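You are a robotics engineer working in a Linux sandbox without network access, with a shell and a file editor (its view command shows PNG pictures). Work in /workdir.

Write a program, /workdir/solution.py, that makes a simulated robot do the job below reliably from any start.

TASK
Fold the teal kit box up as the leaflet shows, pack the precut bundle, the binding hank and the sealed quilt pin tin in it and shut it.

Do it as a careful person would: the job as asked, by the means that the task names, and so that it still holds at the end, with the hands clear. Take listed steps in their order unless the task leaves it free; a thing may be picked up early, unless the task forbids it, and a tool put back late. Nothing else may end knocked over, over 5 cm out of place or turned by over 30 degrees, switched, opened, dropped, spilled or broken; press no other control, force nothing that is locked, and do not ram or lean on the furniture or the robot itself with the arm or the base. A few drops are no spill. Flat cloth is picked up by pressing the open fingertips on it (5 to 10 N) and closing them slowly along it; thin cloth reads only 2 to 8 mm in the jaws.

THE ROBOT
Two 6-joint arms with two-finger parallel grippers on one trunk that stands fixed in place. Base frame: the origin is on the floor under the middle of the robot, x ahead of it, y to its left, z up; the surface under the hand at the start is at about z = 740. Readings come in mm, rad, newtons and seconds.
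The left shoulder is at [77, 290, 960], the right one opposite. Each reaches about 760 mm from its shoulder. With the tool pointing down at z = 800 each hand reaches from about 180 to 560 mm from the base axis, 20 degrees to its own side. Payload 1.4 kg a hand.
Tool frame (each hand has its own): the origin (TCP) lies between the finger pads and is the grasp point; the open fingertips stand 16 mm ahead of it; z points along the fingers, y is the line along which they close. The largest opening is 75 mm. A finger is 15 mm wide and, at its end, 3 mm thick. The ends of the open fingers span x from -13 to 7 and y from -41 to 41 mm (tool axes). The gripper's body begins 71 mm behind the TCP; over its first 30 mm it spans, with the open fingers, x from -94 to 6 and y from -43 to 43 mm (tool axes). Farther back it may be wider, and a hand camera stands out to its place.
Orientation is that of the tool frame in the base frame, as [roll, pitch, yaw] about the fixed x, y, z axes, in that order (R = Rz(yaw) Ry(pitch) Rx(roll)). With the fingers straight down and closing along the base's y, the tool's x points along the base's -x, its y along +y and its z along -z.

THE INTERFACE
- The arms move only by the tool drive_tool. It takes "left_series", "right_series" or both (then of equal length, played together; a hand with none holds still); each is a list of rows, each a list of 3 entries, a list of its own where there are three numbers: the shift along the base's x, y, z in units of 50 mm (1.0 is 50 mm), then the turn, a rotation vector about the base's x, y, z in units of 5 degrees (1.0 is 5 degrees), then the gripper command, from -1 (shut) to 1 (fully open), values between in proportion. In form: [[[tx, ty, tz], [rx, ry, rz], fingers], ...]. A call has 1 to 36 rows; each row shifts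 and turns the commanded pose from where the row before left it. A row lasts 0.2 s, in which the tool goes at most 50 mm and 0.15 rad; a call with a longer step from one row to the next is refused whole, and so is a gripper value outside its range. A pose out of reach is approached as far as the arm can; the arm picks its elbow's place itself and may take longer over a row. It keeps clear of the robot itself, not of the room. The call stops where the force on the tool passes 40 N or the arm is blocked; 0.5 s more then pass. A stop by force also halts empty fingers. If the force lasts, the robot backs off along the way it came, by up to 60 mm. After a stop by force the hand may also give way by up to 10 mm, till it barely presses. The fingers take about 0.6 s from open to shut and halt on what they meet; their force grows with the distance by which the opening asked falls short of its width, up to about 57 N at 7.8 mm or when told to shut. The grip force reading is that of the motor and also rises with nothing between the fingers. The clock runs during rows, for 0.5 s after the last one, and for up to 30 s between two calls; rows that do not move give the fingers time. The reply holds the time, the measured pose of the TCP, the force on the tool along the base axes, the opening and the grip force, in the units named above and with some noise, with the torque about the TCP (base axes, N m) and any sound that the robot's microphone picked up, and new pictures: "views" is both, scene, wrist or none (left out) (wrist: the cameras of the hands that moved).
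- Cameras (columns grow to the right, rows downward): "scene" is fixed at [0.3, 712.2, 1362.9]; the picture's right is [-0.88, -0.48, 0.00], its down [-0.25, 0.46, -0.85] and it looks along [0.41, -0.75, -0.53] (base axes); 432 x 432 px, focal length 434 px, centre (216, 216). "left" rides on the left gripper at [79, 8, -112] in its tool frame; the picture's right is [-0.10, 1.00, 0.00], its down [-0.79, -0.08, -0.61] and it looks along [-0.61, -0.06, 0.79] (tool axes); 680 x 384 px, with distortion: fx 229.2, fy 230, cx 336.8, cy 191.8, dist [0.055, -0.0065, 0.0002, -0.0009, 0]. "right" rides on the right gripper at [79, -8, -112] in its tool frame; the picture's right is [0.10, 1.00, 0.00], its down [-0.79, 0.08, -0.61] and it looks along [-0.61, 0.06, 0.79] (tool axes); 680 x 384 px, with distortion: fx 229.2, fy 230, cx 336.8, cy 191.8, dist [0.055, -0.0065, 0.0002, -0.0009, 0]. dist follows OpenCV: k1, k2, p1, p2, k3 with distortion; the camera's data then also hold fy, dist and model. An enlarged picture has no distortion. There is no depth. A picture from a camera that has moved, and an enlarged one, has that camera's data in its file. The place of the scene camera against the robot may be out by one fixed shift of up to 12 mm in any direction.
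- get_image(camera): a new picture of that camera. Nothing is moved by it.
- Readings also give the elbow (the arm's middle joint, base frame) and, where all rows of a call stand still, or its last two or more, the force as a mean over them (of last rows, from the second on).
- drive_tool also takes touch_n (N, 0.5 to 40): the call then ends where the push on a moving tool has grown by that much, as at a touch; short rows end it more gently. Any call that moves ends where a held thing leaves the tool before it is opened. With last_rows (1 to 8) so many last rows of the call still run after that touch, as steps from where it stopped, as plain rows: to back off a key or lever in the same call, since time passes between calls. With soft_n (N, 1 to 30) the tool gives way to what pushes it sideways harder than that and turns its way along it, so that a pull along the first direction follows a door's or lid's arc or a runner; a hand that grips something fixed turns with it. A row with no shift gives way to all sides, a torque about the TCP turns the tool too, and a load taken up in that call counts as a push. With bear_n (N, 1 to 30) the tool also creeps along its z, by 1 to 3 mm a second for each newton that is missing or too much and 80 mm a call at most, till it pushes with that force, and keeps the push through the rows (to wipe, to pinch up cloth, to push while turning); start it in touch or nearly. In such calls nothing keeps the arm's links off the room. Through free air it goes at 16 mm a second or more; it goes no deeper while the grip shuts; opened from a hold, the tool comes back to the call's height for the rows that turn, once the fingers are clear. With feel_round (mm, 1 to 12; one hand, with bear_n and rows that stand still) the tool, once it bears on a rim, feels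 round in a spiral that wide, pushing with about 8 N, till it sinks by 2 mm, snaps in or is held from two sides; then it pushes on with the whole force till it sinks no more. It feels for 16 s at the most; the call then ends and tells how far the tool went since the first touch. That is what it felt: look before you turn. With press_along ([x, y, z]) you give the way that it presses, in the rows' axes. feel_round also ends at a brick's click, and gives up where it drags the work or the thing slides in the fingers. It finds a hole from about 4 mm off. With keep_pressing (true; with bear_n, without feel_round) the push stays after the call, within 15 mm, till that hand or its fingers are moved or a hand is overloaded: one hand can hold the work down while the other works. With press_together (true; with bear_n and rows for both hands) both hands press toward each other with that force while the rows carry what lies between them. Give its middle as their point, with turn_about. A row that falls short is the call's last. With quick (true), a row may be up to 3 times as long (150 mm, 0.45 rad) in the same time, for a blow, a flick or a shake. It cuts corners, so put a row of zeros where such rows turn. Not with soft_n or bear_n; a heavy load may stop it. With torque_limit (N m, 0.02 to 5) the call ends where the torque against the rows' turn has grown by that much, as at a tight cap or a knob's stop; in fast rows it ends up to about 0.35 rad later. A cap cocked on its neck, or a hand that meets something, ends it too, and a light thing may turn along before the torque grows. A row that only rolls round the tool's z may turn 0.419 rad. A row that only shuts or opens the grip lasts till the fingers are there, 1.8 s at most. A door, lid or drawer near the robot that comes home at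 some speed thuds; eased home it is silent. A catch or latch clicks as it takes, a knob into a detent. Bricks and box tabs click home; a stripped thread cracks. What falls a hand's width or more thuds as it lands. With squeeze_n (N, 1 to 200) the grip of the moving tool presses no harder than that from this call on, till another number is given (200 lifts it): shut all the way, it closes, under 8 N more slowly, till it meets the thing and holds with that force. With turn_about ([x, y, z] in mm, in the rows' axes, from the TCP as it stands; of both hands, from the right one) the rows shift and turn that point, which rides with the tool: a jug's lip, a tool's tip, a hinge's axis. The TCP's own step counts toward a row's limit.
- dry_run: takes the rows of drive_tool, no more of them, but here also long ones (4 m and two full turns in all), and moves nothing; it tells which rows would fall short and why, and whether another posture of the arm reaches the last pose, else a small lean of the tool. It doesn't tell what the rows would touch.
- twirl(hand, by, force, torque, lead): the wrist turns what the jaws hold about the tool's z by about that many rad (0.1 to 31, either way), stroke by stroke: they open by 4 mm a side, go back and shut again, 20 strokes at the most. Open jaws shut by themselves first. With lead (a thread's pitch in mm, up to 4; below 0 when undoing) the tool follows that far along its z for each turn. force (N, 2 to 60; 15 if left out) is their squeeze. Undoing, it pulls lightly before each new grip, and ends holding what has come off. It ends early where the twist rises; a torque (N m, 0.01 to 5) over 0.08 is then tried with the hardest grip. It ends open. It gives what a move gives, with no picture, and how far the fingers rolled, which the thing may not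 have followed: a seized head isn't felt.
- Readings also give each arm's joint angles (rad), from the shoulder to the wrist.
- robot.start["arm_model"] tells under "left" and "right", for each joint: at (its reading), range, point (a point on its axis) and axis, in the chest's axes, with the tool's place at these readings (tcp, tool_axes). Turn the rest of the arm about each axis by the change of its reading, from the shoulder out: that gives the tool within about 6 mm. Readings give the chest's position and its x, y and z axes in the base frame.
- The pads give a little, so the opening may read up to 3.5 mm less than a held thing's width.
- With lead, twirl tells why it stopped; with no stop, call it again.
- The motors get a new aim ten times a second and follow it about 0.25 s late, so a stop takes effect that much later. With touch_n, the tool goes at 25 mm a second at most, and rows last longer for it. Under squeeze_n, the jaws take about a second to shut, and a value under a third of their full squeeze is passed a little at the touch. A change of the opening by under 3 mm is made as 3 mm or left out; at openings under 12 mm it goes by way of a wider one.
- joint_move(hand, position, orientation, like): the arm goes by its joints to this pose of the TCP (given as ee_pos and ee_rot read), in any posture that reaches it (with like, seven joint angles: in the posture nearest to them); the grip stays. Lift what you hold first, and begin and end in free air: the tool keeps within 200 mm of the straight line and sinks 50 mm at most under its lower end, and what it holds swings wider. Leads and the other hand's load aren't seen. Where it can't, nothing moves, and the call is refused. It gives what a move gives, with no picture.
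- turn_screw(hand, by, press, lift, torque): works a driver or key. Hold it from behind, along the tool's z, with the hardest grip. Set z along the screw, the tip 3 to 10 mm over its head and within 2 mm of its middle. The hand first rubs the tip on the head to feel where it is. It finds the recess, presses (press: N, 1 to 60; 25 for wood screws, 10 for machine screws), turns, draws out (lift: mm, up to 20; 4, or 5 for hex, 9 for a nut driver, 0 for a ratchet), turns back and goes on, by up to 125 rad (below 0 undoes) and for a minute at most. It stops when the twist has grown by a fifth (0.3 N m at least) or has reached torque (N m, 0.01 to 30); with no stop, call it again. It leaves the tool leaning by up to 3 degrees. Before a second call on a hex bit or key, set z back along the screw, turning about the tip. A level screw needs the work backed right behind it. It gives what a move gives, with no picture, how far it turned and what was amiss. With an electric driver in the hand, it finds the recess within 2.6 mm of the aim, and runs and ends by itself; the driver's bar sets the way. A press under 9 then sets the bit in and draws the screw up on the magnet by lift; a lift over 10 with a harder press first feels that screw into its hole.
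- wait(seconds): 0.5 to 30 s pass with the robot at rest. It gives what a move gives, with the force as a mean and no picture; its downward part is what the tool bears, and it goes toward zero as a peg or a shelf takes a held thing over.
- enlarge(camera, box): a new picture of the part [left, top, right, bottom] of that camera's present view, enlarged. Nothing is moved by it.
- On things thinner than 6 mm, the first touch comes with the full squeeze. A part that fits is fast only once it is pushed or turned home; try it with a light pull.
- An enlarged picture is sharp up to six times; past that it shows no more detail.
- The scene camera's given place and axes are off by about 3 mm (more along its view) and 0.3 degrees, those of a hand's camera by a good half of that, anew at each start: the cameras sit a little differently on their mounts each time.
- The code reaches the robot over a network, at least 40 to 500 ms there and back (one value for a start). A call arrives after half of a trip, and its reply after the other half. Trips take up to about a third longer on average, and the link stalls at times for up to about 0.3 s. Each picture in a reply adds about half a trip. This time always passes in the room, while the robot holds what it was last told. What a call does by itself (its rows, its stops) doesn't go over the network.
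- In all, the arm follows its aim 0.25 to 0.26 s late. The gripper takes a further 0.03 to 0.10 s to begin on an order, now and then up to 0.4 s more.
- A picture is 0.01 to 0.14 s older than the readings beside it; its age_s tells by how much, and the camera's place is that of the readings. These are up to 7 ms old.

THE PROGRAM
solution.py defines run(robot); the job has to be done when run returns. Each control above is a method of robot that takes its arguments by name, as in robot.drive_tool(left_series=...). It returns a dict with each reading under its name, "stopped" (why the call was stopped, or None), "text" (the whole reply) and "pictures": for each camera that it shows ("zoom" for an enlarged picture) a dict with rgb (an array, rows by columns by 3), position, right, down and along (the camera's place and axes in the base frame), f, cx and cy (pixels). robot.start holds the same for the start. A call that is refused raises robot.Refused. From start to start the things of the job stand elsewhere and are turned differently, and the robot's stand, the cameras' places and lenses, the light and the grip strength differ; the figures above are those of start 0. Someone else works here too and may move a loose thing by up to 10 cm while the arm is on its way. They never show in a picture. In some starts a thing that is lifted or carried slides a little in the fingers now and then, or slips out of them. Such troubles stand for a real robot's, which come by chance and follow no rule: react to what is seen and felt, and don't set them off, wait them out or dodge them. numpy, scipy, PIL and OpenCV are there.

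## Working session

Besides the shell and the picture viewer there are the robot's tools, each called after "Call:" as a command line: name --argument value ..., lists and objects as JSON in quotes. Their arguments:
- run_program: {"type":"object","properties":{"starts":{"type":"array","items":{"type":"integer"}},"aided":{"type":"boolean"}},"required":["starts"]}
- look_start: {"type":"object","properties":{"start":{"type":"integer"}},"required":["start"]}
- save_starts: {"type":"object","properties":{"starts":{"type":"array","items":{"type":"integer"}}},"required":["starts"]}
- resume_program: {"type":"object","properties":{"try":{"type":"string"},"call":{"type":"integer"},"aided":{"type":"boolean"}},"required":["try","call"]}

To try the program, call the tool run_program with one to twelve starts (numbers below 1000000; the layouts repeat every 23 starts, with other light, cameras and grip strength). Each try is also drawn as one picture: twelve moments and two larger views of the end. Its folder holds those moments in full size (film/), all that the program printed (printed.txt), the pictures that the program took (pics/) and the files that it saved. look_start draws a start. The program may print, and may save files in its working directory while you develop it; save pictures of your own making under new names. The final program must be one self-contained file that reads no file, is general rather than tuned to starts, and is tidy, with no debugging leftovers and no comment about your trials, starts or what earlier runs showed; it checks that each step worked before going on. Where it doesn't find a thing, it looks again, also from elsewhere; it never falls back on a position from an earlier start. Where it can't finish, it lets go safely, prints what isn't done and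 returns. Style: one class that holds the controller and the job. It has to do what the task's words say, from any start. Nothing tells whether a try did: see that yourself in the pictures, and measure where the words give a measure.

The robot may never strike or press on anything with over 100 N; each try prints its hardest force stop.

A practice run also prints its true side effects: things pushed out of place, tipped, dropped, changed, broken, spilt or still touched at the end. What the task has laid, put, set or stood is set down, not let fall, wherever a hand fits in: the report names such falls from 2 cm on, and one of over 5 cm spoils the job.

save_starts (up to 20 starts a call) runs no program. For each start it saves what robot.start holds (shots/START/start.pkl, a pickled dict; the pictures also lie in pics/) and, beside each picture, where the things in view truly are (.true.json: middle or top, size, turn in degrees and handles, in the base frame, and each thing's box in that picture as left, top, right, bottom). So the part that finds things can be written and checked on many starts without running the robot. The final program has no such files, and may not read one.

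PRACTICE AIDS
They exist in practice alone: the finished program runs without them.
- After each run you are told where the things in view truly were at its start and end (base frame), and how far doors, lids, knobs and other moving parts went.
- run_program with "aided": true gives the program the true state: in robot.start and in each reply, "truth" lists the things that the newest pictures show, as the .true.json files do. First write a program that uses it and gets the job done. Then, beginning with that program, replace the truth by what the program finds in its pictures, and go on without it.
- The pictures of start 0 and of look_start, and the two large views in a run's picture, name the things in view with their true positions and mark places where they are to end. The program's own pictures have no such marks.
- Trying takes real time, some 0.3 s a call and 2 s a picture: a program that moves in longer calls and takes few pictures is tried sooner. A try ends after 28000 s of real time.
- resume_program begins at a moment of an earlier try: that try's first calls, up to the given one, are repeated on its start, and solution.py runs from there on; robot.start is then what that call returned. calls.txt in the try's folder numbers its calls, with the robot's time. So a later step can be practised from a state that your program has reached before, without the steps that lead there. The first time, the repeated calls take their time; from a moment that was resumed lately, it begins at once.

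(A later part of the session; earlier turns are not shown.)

```bash
cd /workdir; ls; wc -l src/*.py; cat src/c_tell.py
```

```text
__pycache__
dry.py
lg.sh
mk.sh
mont.py
pics
runs
shots
solution.py
src
src_079
src_080
start0
tmp
   185 src/a_head.py
   393 src/b_arm.py
   355 src/c_see.py
    56 src/c_tell.py
   319 src/d_fold.py
   128 src/d_shut.py
   257 src/d_work.py
    79 src/dev.py
     2 src/e1.py
     7 src/e2.py
     4 src/e3.py
   100 src/geo.py
   105 src/lib0.py
   145 src/lib1.py
    35 src/model0.py
    41 src/opt.py
  2211 total

    # ---------------------------------------------------------------- seeing the loose things

    @staticmethod
    def from_above(views, grid, paint):
        """For each view what paint makes of its colours at the points of a grid; NaN where it does not show them."""
        layers = []
        for view in views:
            pixel, depth = project(view, grid)
            shown = (sample(view.hidden, pixel, 1) == 0) & (depth > 30)
            layers.append(np.where(shown, paint(*np.moveaxis(sample(view.rgb, pixel).astype(np.float32), -1, 0)), np.nan))
        return np.array(layers)

    def overlook(self):
        """Pictures of the whole table from high up."""
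        views = []
        for hand, s in SIDE.items():
            for x, y, z, heading, lean in ((360, 300, 990, 0, 16), (330, 380, 950, 10, 0)):
                self.travel(hand, Aim(vec(x, s * y, z), leaning(s * heading, lean), 0.0, np.zeros(3)))
                views += self.see(hand)
        return views

    def map_clutter(self, views):
        """Maps what is neither table nor card and too large for an item."""
        layers = self.from_above(views, MAP, lambda *rgb: (vividness(*rgb) > 0.33) | (np.max(rgb, 0) < 30))
        marked = (layers == 1).any(0) & ~(layers == 0).any(0) & (np.abs(MAP[..., 0] - self.table_edge - 235) < 230)
        marked = binary_fill_holes(cv2.morphologyEx(marked.astype(np.uint8), cv2.MORPH_CLOSE, np.ones((3, 3))))
        depth = cv2.distanceTransform(marked.astype(np.uint8), cv2.DIST_L2, 5)
        self.clutter = 5 * cv2.distanceTransform((depth < 9).astype(np.uint8), cv2.DIST_L2, 5).clip(0, 200) - 50

    def find_item(self, name, views, middle, span, floor=TABLE):
        """Where, within span of a point, an item's shape covers its colour best: x, y and its heading, or None."""
        item, cell = ITEMS[name], 2 if span < 250 else 4
        steps, near = np.arange(-span - 70, span + 71, cell), np.arange(-72, 73, cell)
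        grid = np.stack(np.meshgrid(middle[0] + steps, middle[1] + steps, floor + item.level), -1)[:, :, 0]

        def paint(*rgb):
            own = np.clip(item.colour(*rgb), 0, 1)
            return np.array([own, np.maximum(own, np.clip(2.5 * vividness(*rgb) - 0.5, 0, 1))]) - 0.4

        layers = self.from_above(views, grid, paint)
        own, other = (np.nansum(layers, 0) / np.maximum(np.isfinite(layers).sum(0), 1)).astype(np.float32)
        allowed = (np.abs(grid[..., :2] - middle[:2]).max(-1) <= span) & (grid[..., 0] > self.table_edge - 10) & (self.room_at(grid) > 5)
        found = []
        for heading in range(0, 180, 3) if item.length > item.width else [0]:
            along, across = np.abs(np.tensordot(turn(2, np.radians(-heading))[:2, :2], np.meshgrid(near, near), 1))
            beyond = np.maximum(along - item.length / 2, across - item.width / 2)
            if item.length == item.width:
                beyond = np.hypot(along, across) - item.width / 2
            shape = np.clip(0.5 - beyond / cell, 0, 1) * np.where(along < item.band / 2, -0.5, 1)
            ring = (beyond > 3) & (beyond < 18)
            score = cv2.filter2D(own, -1, shape / np.abs(shape).sum()) - cv2.filter2D(other, -1, ring / ring.sum())
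            best = np.unravel_index(np.argmax(np.where(allowed, score, -9)), score.shape)
            found.append((score[best], *grid[best][:2], heading))
        self.log('  item', name, np.round(max(found), 2).tolist())
        return np.array(max(found)[1:]) if max(found)[0] > 0.5 else None
```

```bash
cd /workdir; cat src/d_work.py
```

```text
    # ---------------------------------------------------------------- the loose things

    def find_items(self, names, views=None):
        for name in names:
            views = views or self.overlook()
            found = self.find_item(name, views, vec(500, 0), 800)
            if found is None:
                raise Setback(f'the {name} is not to be seen')
            self.items[name] = found

    def sight(self, hand, name, floor):
        """Looks at an item from above; tells whether it is near where it should be."""
        point = vec(*self.items[name][:2], TABLE + floor)

        def cost(q):
            return np.linalg.norm((self.camera_pose(hand, q)[0] - point) * (2, 2, 1)) + np.linalg.norm((q - self.target[hand]) * LEVER) / 8

        for q in sorted(self.viewpoints(hand, point, 30), key=cost)[:2]:
            self.travel(hand, Aim(*self.forward(hand, q), 0.0, np.zeros(3)))
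            found = self.find_item(name, self.see(hand), point, 150, point[2])
            if found is not None:
                self.items[name] = found
                return True
        return False

    def locate(self, name):
        """Finds an item, wherever it has got to, and gives the hand that is to take it."""
        for _ in range(2):
            hand = 'left' if self.items[name][1] > 0 else 'right'
            self.park(OTHER[hand])
            if self.sight(hand, name, 0):
                return hand
            self.find_items([name])
        raise Setback(f'the {name} is not to be seen from near by')

    def is_boxed(self, pose):
        return self.is_rolled('left') and (np.abs(self.in_box(vec(*pose[:2], 0))[:2]) < (90, 55)).all()

    def grasp_aim(self, grasp, height=0.0, gap=0.0):
        """The aim at which a hand holds an item; a grasp is the item's x, y and heading and the lean of the fingers."""
        ahead = turn(2, np.radians(grasp[2]))[:, 0] * 0.15 * grasp[3]
        return Aim(vec(*grasp[:2], TABLE + 5 + height) + ahead, leaning(*grasp[2:]), gap, np.zeros(3))

    def ease(self, hand, name, grasp):
        """How much room a hand and its joints have at a grasp; under 0 it will not do."""
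        postures = [self.inverse(hand, *self.grasp_aim(grasp, height)[:2]) for height in (0, 45)]
        if min(map(self.joint_room, postures)) < 0.05:
            return -1
        gap = ITEMS[name].width + 16
        centres, radii = self.spheres(hand, postures[0][None], gap)
        card, furniture, _ = self.clearances(hand, postures[0][None], gap)[0]
        low = centres[0, :, 2] - radii < TABLE + 20
        others = [self.gap_to(other, pose, centres[0, low, :2]) - 8 for other, pose in self.items.items() if other != name]
        return min(card[~low].min() + 4, furniture[~low].min() + 5, *others, 150 * min(map(self.joint_room, postures)))

    def grasp_for(self, hand, name, pose, lean):
        """The easiest grasp of an item in this pose with this lean, or None."""
        turns = range(0, 360, 15) if ITEMS[name].length == ITEMS[name].width else (0, 180)
        ease, *grasp = max((self.ease(hand, name, grasp), *grasp) for grasp in [vec(*pose, lean) + (0, 0, k, 0) for k in turns])
        return np.array(grasp) if ease > 0 else None

    @staticmethod
    def gap_to(name, pose, points):
        """How near some points come to an item in this pose."""
        local = np.abs((points - pose[:2]) @ turn(2, np.radians(pose[2]))[:2, :2])
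        return np.linalg.norm(np.maximum(local - vec(*ITEMS[name][:2]) / 2, 0), axis=1).min()

    def card_room(self, coming):
        """Points of the table that the card covers or, with coming, that it and the hands will sweep until the box stands."""
        if not coming:
            axes, shifts = (part[RIM[:, 0].astype(int)] for part in self.placed_panels(self.box, {}))
            return np.einsum('nij,nj->ni', axes[:, :2, :2], RIM[:, 1:3]) + shifts[:, :2]
        poses = [self.box, ROCKING_POSE + (self.table_edge, 0, 0), WALL_POSE, SIDE_POSE]
        poses = [a + share * pose_change(a, b) for a, b in zip(poses, poses[1:]) for share in np.linspace(0, 1, 12)]
        return np.concatenate([RIM[::4, 1:3] @ turn(2, np.radians(yaw))[:2, :2].T + (x, y) for x, y, yaw in poses] + [HAND_ROOM])

    def free_poses(self, hand, name, taken, heading=None):
        """Poses for an item that are clear of some points and of all else, the nearest first; by default it points at the arm."""
        spots = MAP[::3, ::3, :2].reshape(-1, 2)
        spots = spots[(self.room_at(spots[None])[0] > 55) & (np.abs(spots[:, 0] - self.table_edge - 230) < 175)]
        others = np.array([pose[:2] for other, pose in self.items.items() if other != name])
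        for spot in sorted(spots, key=lambda spot: np.linalg.norm(spot - self.items[name][:2]))[:900]:
            pose = vec(*spot, np.degrees(np.arctan2(spot[1] - 300 * SIDE[hand], spot[0] - 60)) if heading is None else heading)
            if self.gap_to(name, pose, others) > 70 and self.gap_to(name, pose, taken) > 28:
                yield pose

    def pull_in(self, hand, name):
        """Drags an item, with the fingertips on its top, to where it can be taken."""
        start = self.items[name]
        for goal in self.free_poses(hand, name, self.card_room(False), start[2]):
            way = goal - start
            if np.linalg.norm(way) > 40 and any(all(self.grasp_for(hand, name, start + share * way, lean) is not None
                                                    for share in (0.7, 1)) for lean in (40, 15, 0)):
                first, last = (vec(*(start + share * way)[:2], TABLE + 17) for share in (0, 1.3))
                rest = Aim(first + 25 * UP, self.steep(hand, first, 28), 20.0, np.zeros(3))
                self.travel(hand, rest)
                self.move(40, **{hand: [rest._replace(tip=first + 2 * UP), rest._replace(tip=first, force=-4 * UP),
                                        rest._replace(tip=last, force=-4 * UP + 2 * unit(last - first))]})
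                self.items[name] = goal
                return self.withdraw(hand, (0, 0, 35))
        raise Setback(f'there is no room for the {name}')

    def pick(self, hand, name, grasp):
        floor, width = 3 * self.is_boxed(grasp), ITEMS[name].width
        self.travel(hand, self.grasp_aim(grasp, 85 if floor else 45, width + 20.0))
        self.settle(hand)
        found = grasp if floor else self.find_item(name, self.see(hand), grasp, 60)
        if found is None or np.linalg.norm(found[:2] - grasp[:2]) > 16:
            raise Setback(f'the {name} is no longer where it was')
        self.move(50, free=True, **{hand: self.grasp_aim(grasp, floor + 20, width + 20.0)})
        self.settle(hand)
        self.move(30, **{hand: self.grasp_aim(grasp, floor, width + 20.0)})
        if not width - 10 < self.grip(hand, 0.0, 15) < width + 4:
            raise Setback(f'the {name} is not between the fingers')
        self.note('picked', hand)

    def set_down(self, hand, name, grasp, floor=0.0):
        self.move(50, free=True, **{hand: self.grasp_aim(grasp, floor + 8)})
        self.settle(hand)
        self.move(20, **{hand: self.grasp_aim(grasp, floor)._replace(force=-2 * UP)})
        self.note('down', hand)
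        self.grip(hand, ITEMS[name].width + 14.0)
        self.items[name] = grasp[:3]
        self.withdraw(hand, (0, 0, 85 if floor else 45))

    def carry(self, hand, name, grasp, way, goal, floor=0.0):
        """Takes an item along a way of aims to a goal; where it cannot get there, it is put back."""
        self.pick(hand, name, grasp)
        lifted = self.grasp_aim(grasp, 85 if self.is_boxed(grasp) else 35)
        try:
            self.move(**{hand: lifted})
            self.travel(hand, way[0])
            self.move(free=True, **{hand: way})
        except Setback:
            if self.reading[hand + '_gripper_width'] > ITEMS[name].width - 10:
                self.travel(hand, lifted)
                self.set_down(hand, name, grasp, 3 * self.is_boxed(grasp))
            raise
        self.set_down(hand, name, goal, floor)

    def put_aside(self, name, hand=None):
        """Sets an item down out of the way, and so that it can be taken for packing."""
        hand, taken = hand or self.locate(name), self.card_room(not self.is_rolled('left'))
        grasps = [grasp for lean in (40, 28, 15, 0, 46) if (grasp := self.grasp_for(hand, name, self.items[name], lean)) is not None]
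        if not grasps:
            return self.pull_in(hand, name)
        for pose in self.free_poses(hand, name, taken):
            if self.ease(hand, name, vec(*pose, 40)) > 8:
                for grasp in grasps:
                    if self.ease(hand, name, goal := vec(*pose, grasp[3])) > 0:
                        return self.carry(hand, name, grasp, [self.grasp_aim(goal, 35)], goal)
        raise Setback(f'there is no room for the {name}')

    def pack(self, name):
        self.let_go_box()
        hand = self.locate(name)
        grasp = self.grasp_for(hand, name, self.items[name], 40)
        if grasp is None:
            return self.put_aside(name, hand)
        x, y, floor = ITEMS[name].place
        goal, *over = (vec(*self.aim(vec(*spot, 0), DOWN).tip[:2], self.box[2] + 90, 40)
                       for spot in ((x, y), (-175 * SIDE[hand], -25), (x, -25), (x, y)))
        self.carry(hand, name, grasp, [self.grasp_aim(pose, 80) for pose in over[2 * self.is_boxed(grasp):]], goal, floor)
        if not self.sight(hand, name, floor):
            raise Setback(f'the {name} is not in the box')
        self.look(hand, box=(5, 5, 3), stay=True)
        miss = self.in_box(vec(*self.items[name][:2], 0))[:2] - (x, y)
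        self.log('miss', miss, wrap(self.items[name][2] - self.box[2] - 90, 180))
        if (np.abs(miss) < (14, 57 - ITEMS[name].length / 2)).all():
            self.packed.append(name)

    # ---------------------------------------------------------------- the job

    def survey(self):
        self.box = None
        for hand in SIDE:
            self.park(hand)
        views = self.see('left', 'right', 'scene')
        self.find_blank(views)
        self.box = self.fit(views[2:], {}, (10, 10, 4), 0.1).box
        self.calibrate()
        self.find_table_edge(self.look('left', 'right', stay=True))

    def map_table(self):
        views = self.overlook()
        self.map_clutter(views)
        self.find_items(ITEMS, views)

    def steps(self):
        """What is still to do, in order, going by what was last seen."""
        fold = self.fold
        if self.table_edge is None:
            yield 'find the blank', self.survey
        if len(self.items) < len(ITEMS):
            yield 'find the things to pack', self.map_table
        if fold['back'] < 15:
            for name, pose in self.items.items():
                if self.gap_to(name, pose, self.card_room(True)) < 12 and self.tries[f'put the {name} aside'] < 4:
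                    yield f'put the {name} aside', partial(self.put_aside, name)
            yield 'start the front and the back wall', self.start_walls
        if fold['back'] < 82 and fold['front'] < 45:
            yield 'fold the back wall up', self.finish_back_wall
        if fold['front'] < 65:
            yield 'fold the front wall up', self.fold_front_wall
        for side in 'right', 'left':
            if not self.is_rolled(side):
                for wall in 'back', 'front':
                    if fold[f'{side} {wall} ear'] < 72:
                        yield f'fold the {side} {wall} ear in', partial(self.fold_ear, side, wall)
                yield f'roll the {side} wall', partial(self.fold_side, side)
        for name in ITEMS:
            if name not in self.packed:
                yield f'pack the {name}', partial(self.pack, name)
        if fold['back'] + fold['lid'] < 172:
            for side in SIDE:
                if fold[f'{side} wing'] < 80:
                    yield f'fold the {side} wing', partial(self.fold_wing, side)
            if fold['tuck'] < 55:
                yield 'fold the tuck', self.bend_tuck
            yield 'shut the lid', self.shut_lid

    def let_go(self):
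        """Takes both hands off whatever they touch and to their own sides."""
        with suppress(Setback):
            self.let_go_box()
        for hand in SIDE:
            with suppress(Setback):
                self.withdraw(hand, (0, 0, 0))
                if hand in self.gripping:
                    self.grip(hand, min(self.reading[hand + '_gripper_width'] + 20, 75.0))
                self.back_out(hand)
        for hand in SIDE:
            with suppress(Setback):
                self.park(hand)

    def work(self):
        lost = False
        for step, action in iter(lambda: next(self.steps(), None), None):
            self.tries[step] += 1
            if self.tries[step] > 6:
                break
            try:
                if lost and self.table_edge:
                    self.look('left', 'right', box=(15, 15, 8), doubts={name: 9 for name in PANELS if name != 'base'})
                    self.tries[step] -= 1
                    lost = False
                else:
                    self.begin(step)
                    action()
            except Setback as setback:
                print(f'While trying to {step}: {setback}.')
                self.let_go()
                lost = True
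        self.let_go()
        left = [step for step, _ in self.steps()]
        print(f"Not done: {', '.join(left)}." if left else 'The box is folded, packed and shut.')
```

```bash
cd /workdir; cat src/a_head.py; cat src/dev.py; cat mk.sh lg.sh
```

```text
"""Folds the teal kit box, packs the bundle, the hank and the tin in it and shuts it.

Lengths are in mm and forces in N. The box frame lies on the table under the middle of the base panel,
with x along the width of the box (to the right, seen from its front) and y toward the lid.
"""
from collections import Counter, namedtuple
from contextlib import suppress
from functools import partial

import cv2
import numpy as np
from scipy.ndimage import binary_fill_holes, minimum_filter1d
from scipy.optimize import least_squares
from scipy.spatial.transform import Rotation

TABLE = 740.0
UP = np.array([0.0, 0.0, 1.0])
SIDE = {'left': 1, 'right': -1}
OTHER = {'left': 'right', 'right': 'left'}
TIP = np.array([0.0, 0.0, 16.0])
DOWN = np.diag([-1.0, 1.0, -1.0])
LIMITS = np.array([[-2.583, 3.019], [-1.535, 2.059], [0.65, 3.054], [-1.535, 1.535], [0.035, 3.106], [-2.059, 2.059]])
JOINT_STIFFNESS = np.array([80, 80, 80, 10, 10, 10]) * 1000.0
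JOINT_LAG = np.array([0.009, 0.023, 0.015, 0.010, 0.015, 0.013])
BACKLASH = np.array([0.003, 0.001, 0.0, 0.0, 0.002, 0.002])
BIAS_DOUBT = np.repeat([0.06, 12, 0.012, 1.5, 0.003], [6, 3, 1, 3, 3])  # joint zeros, shift, scale, camera place and turn
LEVER = np.array([450, 450, 350, 260, 200, 130])  # roughly how far a hand moves for a radian of each joint
MOST_WIND = 0.155  # rad between a joint and its command; with more the arm counts as blocked
CREASE_STIFFNESS = 0.025  # N mm per degree and per mm of crease
ROCKING_POSE = np.array([99.0, -25, -61])  # poses of the box are x, y and degrees; this x counts from the table's edge
WALL_POSE, SIDE_POSE, LID_POSE = np.array([[456.0, -25, -32], [450, 0, -90], [428, 0, -90]])
HAND_ROOM = np.mgrid[360:481:20, -280:281:20].reshape(2, -1).T  # where the hands come down to the table beside the box
MAP = np.stack(np.meshgrid(np.arange(0.0, 1000, 5), np.arange(-900.0, 900, 5), TABLE), -1)[:, :, 0]

Aim = namedtuple('Aim', 'tip axes gap force')
Panel = namedtuple('Panel', 'parent hinge axis outline')
View = namedtuple('View', 'camera rgb teal hidden place axes focal centre')
Edges = namedtuple('Edges', 'panel flat pixel normal width')
Fit = namedtuple('Fit', 'box folds views spread found expected')
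Item = namedtuple('Item', 'length width band level colour place')

# Size, the width of its paper band, the height at which its colour shows, that colour, and its place in the box.
ITEMS = {
    'precut bundle': Item(96, 55, 22, 17, lambda r, g, b: (r - np.maximum(g, b)) / (r + 14) / 0.45, (32, 5, 3)),
    'binding hank': Item(82, 42, 0, 10, lambda r, g, b: (b - np.maximum(r, g)) / (b + 14) / 0.35, (-39, 5, 3)),
    'pin tin': Item(48, 48, 0, 11, lambda r, g, b: (np.minimum(r, g) - b) / (g + 14) / 0.3, (30, 12, 20))}


class Setback(Exception):
    """A step did not go as planned."""


class Slip(Setback):
    """A move ended early because something that was between the fingers has left them."""


def vec(*values):
    return np.array(values, float)


def unit(v):
    return np.asarray(v, float) / np.linalg.norm(v)


def turn(axis, angle):
    """Rotation matrices about x (0), y (1) or z (2); the angle may be an array."""
    c, s = np.cos(angle), np.sin(angle)
    i, j = (axis + 1) % 3, (axis + 2) % 3
    out = np.zeros(np.shape(angle) + (3, 3))
    out[..., axis, axis] = 1
    out[..., i, i] = out[..., j, j] = c
    out[..., j, i], out[..., i, j] = s, -s
    return out


def spin(rotation_vector):
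    return Rotation.from_rotvec(rotation_vector).as_matrix()


def twist(axes, reference):
    """The rotation vector that takes reference to axes."""
    return Rotation.from_matrix(axes @ np.swapaxes(reference, -1, -2)).as_rotvec()


def wrap(degrees, period=360):
    return (degrees + period / 2) % period - period / 2


def pose_change(start, goal):
    return vec(*(goal[:2] - start[:2]), wrap(goal[2] - start[2]))


def leaning(heading, lean, roll=0):
    """Tool axes: the fingers point toward heading, lean degrees off plumb; at roll 0 the camera trails."""
    return turn(2, np.radians(heading)) @ turn(1, -np.radians(lean)) @ turn(2, np.radians(roll)) @ DOWN


def sided(side, point, axes):
    """A point and tool axes that are given for the left half of the box, mirrored for the right half."""
    s = SIDE[side]
    return vec(s, 1, 1) * point, np.diag([s, 1, 1]) @ axes @ np.diag([1, s, 1])


def die_cut():
    """The panels of the blank, each with its crease and its outline (anticlockwise) as it lies flat."""
    def both(half):
        return np.array(half + [(-x, y) for x, y in half[::-1]])

    def flipped(outline, sx, sy=1):
        return (np.array(outline) * (sx, sy))[::sx * sy]

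    ear = [(95, 61.8), (145.3, 61.8), (149.3, 66.2), (149.3, 99), (124.3, 112.7), (95, 114.7)]
    wing = [(87, 119.5), (97.5, 121.7), (107.5, 129), (120.5, 145), (135.7, 167.5), (135.7, 207), (87, 224)]
    outer = [(98.2, -59), (104, -60.3), (156.4, -60.3), (156.4, 60.3), (104, 60.3), (98.2, 59)]
    top = [(156.4, -56), (163.1, -56), (163.1, 56), (156.4, 56)]
    inner = [(163.1, -56), (219, -53.3), (219, 53.3), (163.1, 56)]
    panels = {
        'base': Panel(None, (0, -116.5), (1, 0), both([(98.2, -59), (98.2, 59)])),
        'front': Panel('base', (0, -59), (-1, 0),
                       both([(4, -107.3), (8.6, -110.6), (10.5, -116.5), (95.5, -116.5), (95.5, -59)])),
        'back': Panel('base', (0, 59), (1, 0), both([(95.3, 59), (95.3, 117.2)])),
        'lid': Panel('back', (0, 117.2), (1, 0), both([(87.3, 117.2), (87.3, 231.7)])),
        'tuck': Panel('lid', (0, 231.7), (1, 0),
                      both([(82.5, 231.7), (82.5, 261), (80.8, 269.4), (76, 276.6), (69, 281.3), (60.5, 283)]))}
    for side, sx in (('left', -1), ('right', 1)):
        for name, parent, x, outline, sy in (
                ('front ear', 'front', 95, ear, -1), ('back ear', 'back', 95, ear, 1), ('wing', 'lid', 87, wing, 1),
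                ('outer', 'base', 98.2, outer, 1), ('top', f'{side} outer', 156.4, top, 1),
                ('inner', f'{side} top', 163.1, inner, 1)):
            panels[f'{side} {name}'] = Panel(parent, (sx * x, 0), (0, -sx), flipped(outline, sx, sy))
    return panels


def panel_at(points):
    """The number of the panel at points of the flat blank, or -1."""
    column, row = np.moveaxis(np.clip(points + 300.5, 0, 599).astype(int), -1, 0)
    return LAYOUT[row, column]


def layout():
    image = np.full((600, 600), -1, np.int16)
    for number, panel in enumerate(PANELS.values()):
        cv2.fillPoly(image, [np.round(panel.outline + 300).astype(np.int32)], number)
    return image


def rim_points(step=5):
    """Points along the outline of every panel: the panel's number, x, y, the outward normal and whether it is cut there."""
    rows = []
    for number, (name, panel) in enumerate(PANELS.items()):
        joined = [k for k, (other, it) in enumerate(PANELS.items()) if other == panel.parent or it.parent == name]
        for a, b in zip(panel.outline, np.roll(panel.outline, -1, 0)):
            count, outward = max(1, round(np.linalg.norm(b - a) / step)), unit(b - a)[::-1] * (1, -1)
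            for point in a + np.outer((np.arange(count) + 0.5) / count, b - a):
                rows.append((number, *point, *outward, panel_at(point + 1.5 * outward) not in joined))
    return np.array(rows)


def project(view, points):
    """Pixels and depths of points."""
    local = (points - view.place) @ view.axes
    return view.centre + view.focal * local[..., :2] / np.maximum(local[..., 2:], 1), local[..., 2]


def sample(image, pixels, outside=0):
    if not pixels.size:
        return np.zeros(pixels.shape[:-1] + image.shape[2:])
    grid = np.clip(pixels, -9, 9000).astype(np.float32).reshape(len(pixels), -1, 2)
    return cv2.remap(image, grid, None, cv2.INTER_LINEAR, borderValue=outside).reshape(pixels.shape[:-1] + image.shape[2:])


def vividness(red, green, blue):
    """How strong a colour is, unless it is the teal of the card."""
    teal = (np.minimum(green, blue) > 1.25 * red + 4) & (blue < 1.35 * green)
    return np.ptp([red, green, blue], axis=0) / (np.max([red, green, blue], 0) + 14) * ~teal


def nudged(view, change):
    """A view whose camera is shifted and then turned about its own place."""
    return view._replace(place=view.place + change[:3], axes=spin(change[3:]) @ view.axes)


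PANELS = die_cut()
LAYOUT = layout()
RIM = rim_points()


import pickle, base64, time, traceback, builtins
from PIL import Image
np.set_printoptions(precision=1, suppress=True, linewidth=200)
TRUE={'front wall':'front','back wall':'back','lid':'lid','tuck flap':'tuck'}
for s_ in SIDE:
    for a_,b_ in (('front ear','front ear'),('back ear','back ear'),('outer wall','outer'),('wall top','top'),('inner wall','inner'),('lid wing','wing')): TRUE[f'{s_} {a_}']=f'{s_} {b_}'
def print(*a,**k):
    with open('log.txt','a') as f: builtins.print(*a,file=f,**k)
    if LOUD or str(a[0]).startswith(('While','Not done','The box')): builtins.print(*[str(x)[:110] for x in a] if not LOUD else a,**k)
LOUD=False
class Stop(Exception): pass
class Dev(KitBoxPacker):
    def __init__(s,robot):
        s.adrift=set(SIDE); s.gripping=set(); s.clicks=0; s.calls=0; s.n=0; s.T={}; s.tfold={}; s.tbox=None; s.scene_cam=None; s.fresh=set(); s.k=0
        s.tries=Counter(); s.holder=None; s.items={}; s.packed=[]; s.clutter=np.full(MAP.shape[:2],999,np.float32)
        if STATE:
            import zlib; raw=base64.b64decode(STATE); s.robot=robot; s.reading=robot.start; s.__dict__.update(pickle.loads(zlib.decompress(raw) if raw[0]==0x78 else raw)); s.fold.setdefault('base',0.); s.clutter=s.clutter.astype(np.float32)
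        else:
            KitBoxPacker.__init__(s,robot); s.tfold=dict(s.fold); s.scene_cam={k:v for k,v in robot.start['pictures']['scene'].items() if k!='rgb'}
        s.take(robot.start); s.marks=[]; s.setbacks=0
    def log(s,*a): print(*a)
    def take(s,r):
        if r.get('truth') and r.get('pictures'): s.fresh={TRUE.get(t['name'].replace('teal kit box ','')) for t in r['truth']}|s.fresh
        elif not r.get('pictures'): s.fresh=set()
        for t in r.get('truth') or []:
            n=t['name'].replace('teal kit box ','').replace('sealed quilt ',''); old=s.T.get(n); s.T[n]=t
            if n in TRUE: s.tfold[TRUE[n]]=t['now']
            if n=='teal kit box': s.tbox=vec(*t['centre'][:2],t['yaw'])
            if n in ITEMS and old and np.abs(np.subtract(old['centre'],t['centre'])).max()>3: print('  moved',n,old['centre'],t['centre'],t['yaw'],t['tilt'])
    def call(s,tool,**a):
        r=KitBoxPacker.call(s,tool,**a); s.calls+=1; s.take(r)
        extra=[l for l in r['text'].split('\n') if l and not l.startswith(('left_','right_','left joints','right joints','chest','clock','truth','stops so far'))]
        if extra and tool in('drive_tool','wait'): print('  >>',extra)
        for cam,p in (r.get('pictures') or {}).items():
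            s.n+=1; Image.fromarray(p['rgb']).save(f'p{s.n:03d}_{cam}.png')
            if cam!='zoom': pickle.dump({'pic':p,'cam':cam,'reading':{k:v for k,v in s.reading.items() if k not in('pictures','truth')},'bias':dict(s.bias),'lead':{h:v.copy() for h,v in s.lead.items()},'mounts':s.mounts,'gap':dict(s.gap),'box':s.box,'fold':dict(s.fold),'tbox':s.tbox,'tfold':dict(s.tfold),'T':dict(s.T),'seen':[t['name'] for t in r.get('truth') or []]},open(f'p{s.n:03d}_{cam}.pkl','wb'))
        return r
    def begin(s,step):
        import zlib; s.k+=1; st={k:v for k,v in s.__dict__.items() if k not in('robot','reading')}; st['clutter']=s.clutter.astype(np.int16)
        open(f'state_{s.calls}.txt','w').write(base64.b64encode(zlib.compress(pickle.dumps(st))).decode()); print(f'===== {step} @{s.calls} t={s.reading["clock"]:.0f} p{s.n}'); s.marks.append(f'{abbr(step.replace(" the",""))}@{s.calls}')
        if UNTIL and UNTIL in step: raise Stop
    def let_go(s):
        if traceback.format_exc()[:4]!='None': print('  at',' < '.join(f'{f.name}:{f.lineno}' for f in traceback.extract_tb(__import__('sys').exc_info()[2])[:0:-1])); s.setbacks+=1
        if s.setbacks>MOST: raise Stop
        KitBoxPacker.let_go(s)
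    def show(s,h,tag=''):
        a=s.aimed(h); B=s.box_frame()[1]; print(f"{tag} {h[0]} p={s.in_box(s.tip(h)).round()} err={(s.tip(h)-a.tip)@B} F={a.force@B} w={s.reading[h+'_gripper_width']}")
    def trace(s,h,a,extra,off):
        B=s.box_frame()[1]; o=OTHER[h]
        if TRACE: print('   ',s.in_box(a.tip).round(),'e',(s.tip(h)-a.tip)@B,'F%.1f+%.1f'%(np.linalg.norm(a.force),extra),(off@B).round(),s.in_box(s.tip(o)).round())
    def angles(s,tag=''):
        print(tag,f'p{s.n}',s.tbox,s.T['teal kit box'].get('tilt') or '',' '.join(f"{abbr(n)}={v:.0f}{'' if n in s.fresh else '?'}" for n,v in s.tfold.items() if abs(v-SHOWN.get(n,0))>1.5)); SHOWN.update({n:v for n,v in s.tfold.items() if abs(v-SHOWN.get(n,0))>1.5})
    def zoom(s,p=(0,20,50),size=380,tag=None):
        c=s.scene_cam; d=s.aim(vec(*p),DOWN).tip-c['position']; u=216+c['f']*vec(d@c['right'],d@c['down'])/(d@c['along']); k=int(size/2*c['f']/np.linalg.norm(d)); u=np.clip(u,k,432-k).astype(int)
        s.call('enlarge',camera='scene',box=[int(u[0]-k),int(u[1]-k),int(u[0]+k),int(u[1]+k)])
        if tag and s.tbox is not None: s.angles(tag)
    def look(s,*cams,**k):
        v=KitBoxPacker.look(s,*cams,**k); ds=k.get('doubts') or {}
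        print(f'look p{s.n}',s.box,s.tbox is not None and pose_change(s.tbox,s.box),' '.join(f"{abbr(n)}={s.fold[n]:.0f}/{s.tfold.get(n,0):.0f}" for n in s.fold if (n in ds and len(ds)<9) or (s.tbox is not None and abs(s.fold[n]-s.tfold.get(n,0))>5)))
        return v
    def find_item(s,name,*a):
        f=KitBoxPacker.find_item(s,name,*a); t=s.T.get(name)
        if t and f is not None: print('      off',f[:2]-t['centre'][:2],round(wrap(f[2]-t['yaw']-90,180)),f'p{s.n}')
        return f
    def note(s,tag,hand=None):
        if hand: s.show(hand,tag)
        if ZOOM: s.zoom(tag='   ' if hand else tag)
    def go(s,action=None):
        try: (action or s.work)()
        except Stop: pass
        except Exception as e:
            print(traceback.format_exc()); builtins.print('CRASH',repr(e)[:200])
            if getattr(s,'DRY',0): raise
        builtins.print(*s.marks[-MARKS:])
Aided=Dev
def abbr(n): return ''.join(w[0] for w in n.split()) if ' ' in n else n
SHOWN={}; ZOOM=True; TRACE=True; UNTIL=None; MOST=2; MARKS=2
#!/bin/bash
# mk.sh exp.py [statefile]
cd /workdir
{ cat src/[a-d]_*.py; if [ -n "$2" ]; then echo "STATE='$(cat $2)'"; else echo "STATE=None"; fi; cat src/dev.py $1; } > solution.py && python3 -m py_compile solution.py
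#!/bin/bash
# lg.sh rundir firstpattern [count of steps] [-t]
awk -v a="$2" -v n="${3:-1}" '/^=====/{if(p&&++c>=n)exit; if(!p&&$0~a)p=1} p{print}' /workdir/runs/$1/log.txt | { if [ "$4" = -t ]; then cat; else grep -v '^    \[.*\] e '; fi; } | grep -v '^resync\|^       [lr]\|^  File\|^    ~\|^Trace' | sed 's/  */ /g;s/\[ /[/g;s/\. / /g;s/\.\]/]/g' | cut -c1-${W:-140}
```

```bash
cd /workdir; cat tmp/vis.py; cat tmp/v6.py; cat tmp/v5.py; ls runs | tail -30; ls runs/080_start13 | head -80
```

```text
exec(open('/workdir/tmp/off.py').read())
import time,os
TRUE={'front wall':'front','back wall':'back','lid':'lid','tuck flap':'tuck'}
for s_ in SIDE:
    for a_,b_ in (('front ear','front ear'),('back ear','back ear'),('outer wall','outer'),('wall top','top'),('inner wall','inner'),('lid wing','wing')): TRUE[f'{s_} {a_}']=f'{s_} {b_}'
def abbr(n): return ''.join(w[0] for w in n.split()) if ' ' in n else n
def case(d,f):
    D,v=load(d,f); n=int(os.path.basename(f)[1:4]); nxt=[g for k in (1,2) for g in glob.glob(os.path.dirname(f)+f'/p{n+k:03d}_scene.pkl')]
    seen=set(D['seen']); tf=dict(D['tfold']); tb=D['tbox']
    if nxt: E=pickle.load(open(nxt[0],'rb')); tf=dict(E['tfold']); seen|=set(E['seen']); tb=E['tbox']
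    d.gap=D['gap']; v=d.view(D['cam'],D['pic']); tf['base']=0.
    return D,v,tb,tf,{TRUE.get(x.replace('teal kit box ','')) for x in seen}
def overlay(d,v,box,folds,k=1):
    im=cv2.resize(v.rgb,None,fx=k,fy=k); A,S=d.placed_panels(box,folds); h=cv2.resize(v.hidden,None,fx=k,fy=k)>0; im[h]=im[h]*.6+vec(60,0,60)
    E=d.edges_seen(v,A,S,d.silhouette(v,A,S))
    for u,w in zip(E.pixel,E.width): cv2.circle(im,tuple(np.round((u+.5)*k-.5).astype(int).tolist()),1,(255,0,255) if w else (255,60,0),-1)
    return im
def ovfit(d,F,i=0,k=1.5):
    v=F.views[i]; im=cv2.resize(v.rgb,None,fx=k,fy=k); A,S=d.placed_panels(F.box,F.folds); h=cv2.resize(v.hidden,None,fx=k,fy=k)>0; im[h]=im[h]*.6+vec(60,0,60)
    E=d.edges_seen(v,A,S,d.silhouette(v,A,S)); M=d.match_edges(v,E,3); good={tuple(f) for f,p,n in zip(M.flat,M.pixel,M.normal) if abs((p-E.pixel[np.flatnonzero((E.flat==f).all(1))[0]])@n)<1.5}
    for u,w,f in zip(E.pixel,E.width,E.flat): cv2.circle(im,tuple(np.round((u+.5)*k-.5).astype(int).tolist()),2,(255,255,0) if tuple(f) in good else (255,0,255) if w else (255,0,0),-1)
    return im
exec(open('/workdir/tmp/vis.py').read())
from multiprocessing import Pool
d=fresh(); NAME={'pin tin':'sealed quilt pin tin'}
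def one(f):
    D,v=load(d,f); out=[]; d.table_edge=float([l for l in open(os.path.dirname(f)+'/log.txt') if l.startswith('edge')][0].split()[1])
    for n in ITEMS:
        t=D['T'].get(NAME.get(n,n))
        if not t: continue
        c=vec(*t['centre']); u,dep=project(v,c+np.array([[0,0,0],[45,0,0],[-45,0,0],[0,45,0],[0,-45,0.]])); vis=(sample(v.hidden,u,1)==0)&(dep>30)
        s=unit(c-v.place); L=[]; d.log=lambda *a:L.append(a[-1]); t0=time.time(); d.find_item(n,[v],vec(500,0),700); g=L[-1]
        if vis.all() and s[2]<-.4: d.find_item(n,[v],c,150); l=L[-1]; sh=unit(s[:2]); e=vec(*l[1:3])-c[:2]-(5,-2); out.append((n,1,g[0],np.hypot(*(g[1:3]-c[:2])),l[0],e@sh,np.cross(np.r_[sh,0],np.r_[e,0])[2],wrap(l[3]-t['yaw']-90,180),np.degrees(np.arccos(-s[2])),np.linalg.norm(c-v.place),f,time.time()-t0))
        elif np.hypot(*(g[1:3]-c[:2]))>90: out.append((n,0,g[0],g[1:3],f))
    return out
fs=[f for r in sorted(glob.glob('/workdir/runs/07[69]_*')) for f in sorted(glob.glob(r+'/p0[0-4]*_[lr]*.pkl'))[8:30:2]]
with Pool(2) as P: R=sum(P.map(one,fs),[])
np.set_printoptions(precision=2)
for n in ITEMS:
    A=[r for r in R if r[0]==n and r[1]]; X=np.array([r[2:10] for r in A]); print(n,len(A),'time %.1f'%np.mean([r[-1] for r in A]))
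    for q in (0,10,50,90,100): print('   ',np.percentile(X,q,axis=0))
    print('   wrong',[(r[10][14:-4],r[2],round(r[3])) for r in A if r[3]>20])
    print('   false',[(r[4][14:-4],r[2],r[3]) for r in sorted([r for r in R if r[0]==n and not r[1]],key=lambda r:-r[2])[:4]])
exec(open('/workdir/tmp/vis.py').read())
d=fresh(); ims=[]
for run in ('079_start0','079_start10','079_start12','076_start19'):
    fs=sorted(glob.glob(f'/workdir/runs/{run}/p0[0-2]*.pkl')); fs=[f for f in fs if 'scene' in f][:1]+[f for f in fs if 'scene' not in f and 'zoom' not in f][24:26]
    grid=np.stack(np.meshgrid(np.arange(180,900,4.),np.arange(-800,700,4.),757.),-1)[:,:,0]; row=[]
    for f in fs:
        D,v=load(d,f); u,dep=project(v,grid); im=sample(v.rgb,u); im[(sample(v.hidden,u,1)>0)|(dep<30)]=(60,0,60); row.append(np.rot90(im)[:,::-1])
    ims+=row
sheet([cv2.resize(i,None,fx=1.3,fy=1.3) for i in ims],3)
073_start19
074_start19
075_start1
075_start16
075_start19
075_start7
076_start0
076_start1
076_start16
076_start19
076_start21
076_start7
077_start7
078_start7
079_start0
079_start10
079_start12
079_start16
079_start2
079_start21
079_start6
079_start7
080_start0
080_start13
080_start14
080_start17
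080_start2
080_start21
080_start5
080_start9
calls.txt
film
film.png
log.txt
p001_left.pkl
p001_left.png
p002_right.pkl
p002_right.png
p003_scene.pkl
p003_scene.png
p004_left.pkl
p004_left.png
p005_left.pkl
p005_left.png
p006_left.pkl
p006_left.png
p007_left.pkl
p007_left.png
p008_left.pkl
p008_left.png
p009_left.pkl
p009_left.png
p010_left.pkl
p010_left.png
p011_left.pkl
p011_left.png
p012_left.pkl
p012_left.png
p013_left.pkl
p013_left.png
p014_left.pkl
p014_left.png
p015_right.pkl
p015_right.png
p016_right.pkl
p016_right.png
p017_right.pkl
p017_right.png
p018_right.pkl
p018_right.png
p019_right.pkl
p019_right.png
p020_right.pkl
p020_right.png
p021_right.pkl
p021_right.png
p022_right.pkl
p022_right.png
p023_right.pkl
p023_right.png
p024_right.pkl
p024_right.png
p025_right.pkl
p025_right.png
p026_left.pkl
p026_left.png
p027_right.pkl
p027_right.png
p028_left.pkl
p028_left.png
p029_left.pkl
p029_left.png
p030_right.pkl
p030_right.png
p031_right.pkl
p031_right.png
p032_right.pkl
p032_right.png
p033_right.pkl
p033_right.png
p034_zoom.png
p035_zoom.png
p036_right.pkl
p036_right.png
p037_right.pkl
p037_right.png
p038_zoom.png
p039_zoom.png
p040_left.pkl
p040_left.png
```

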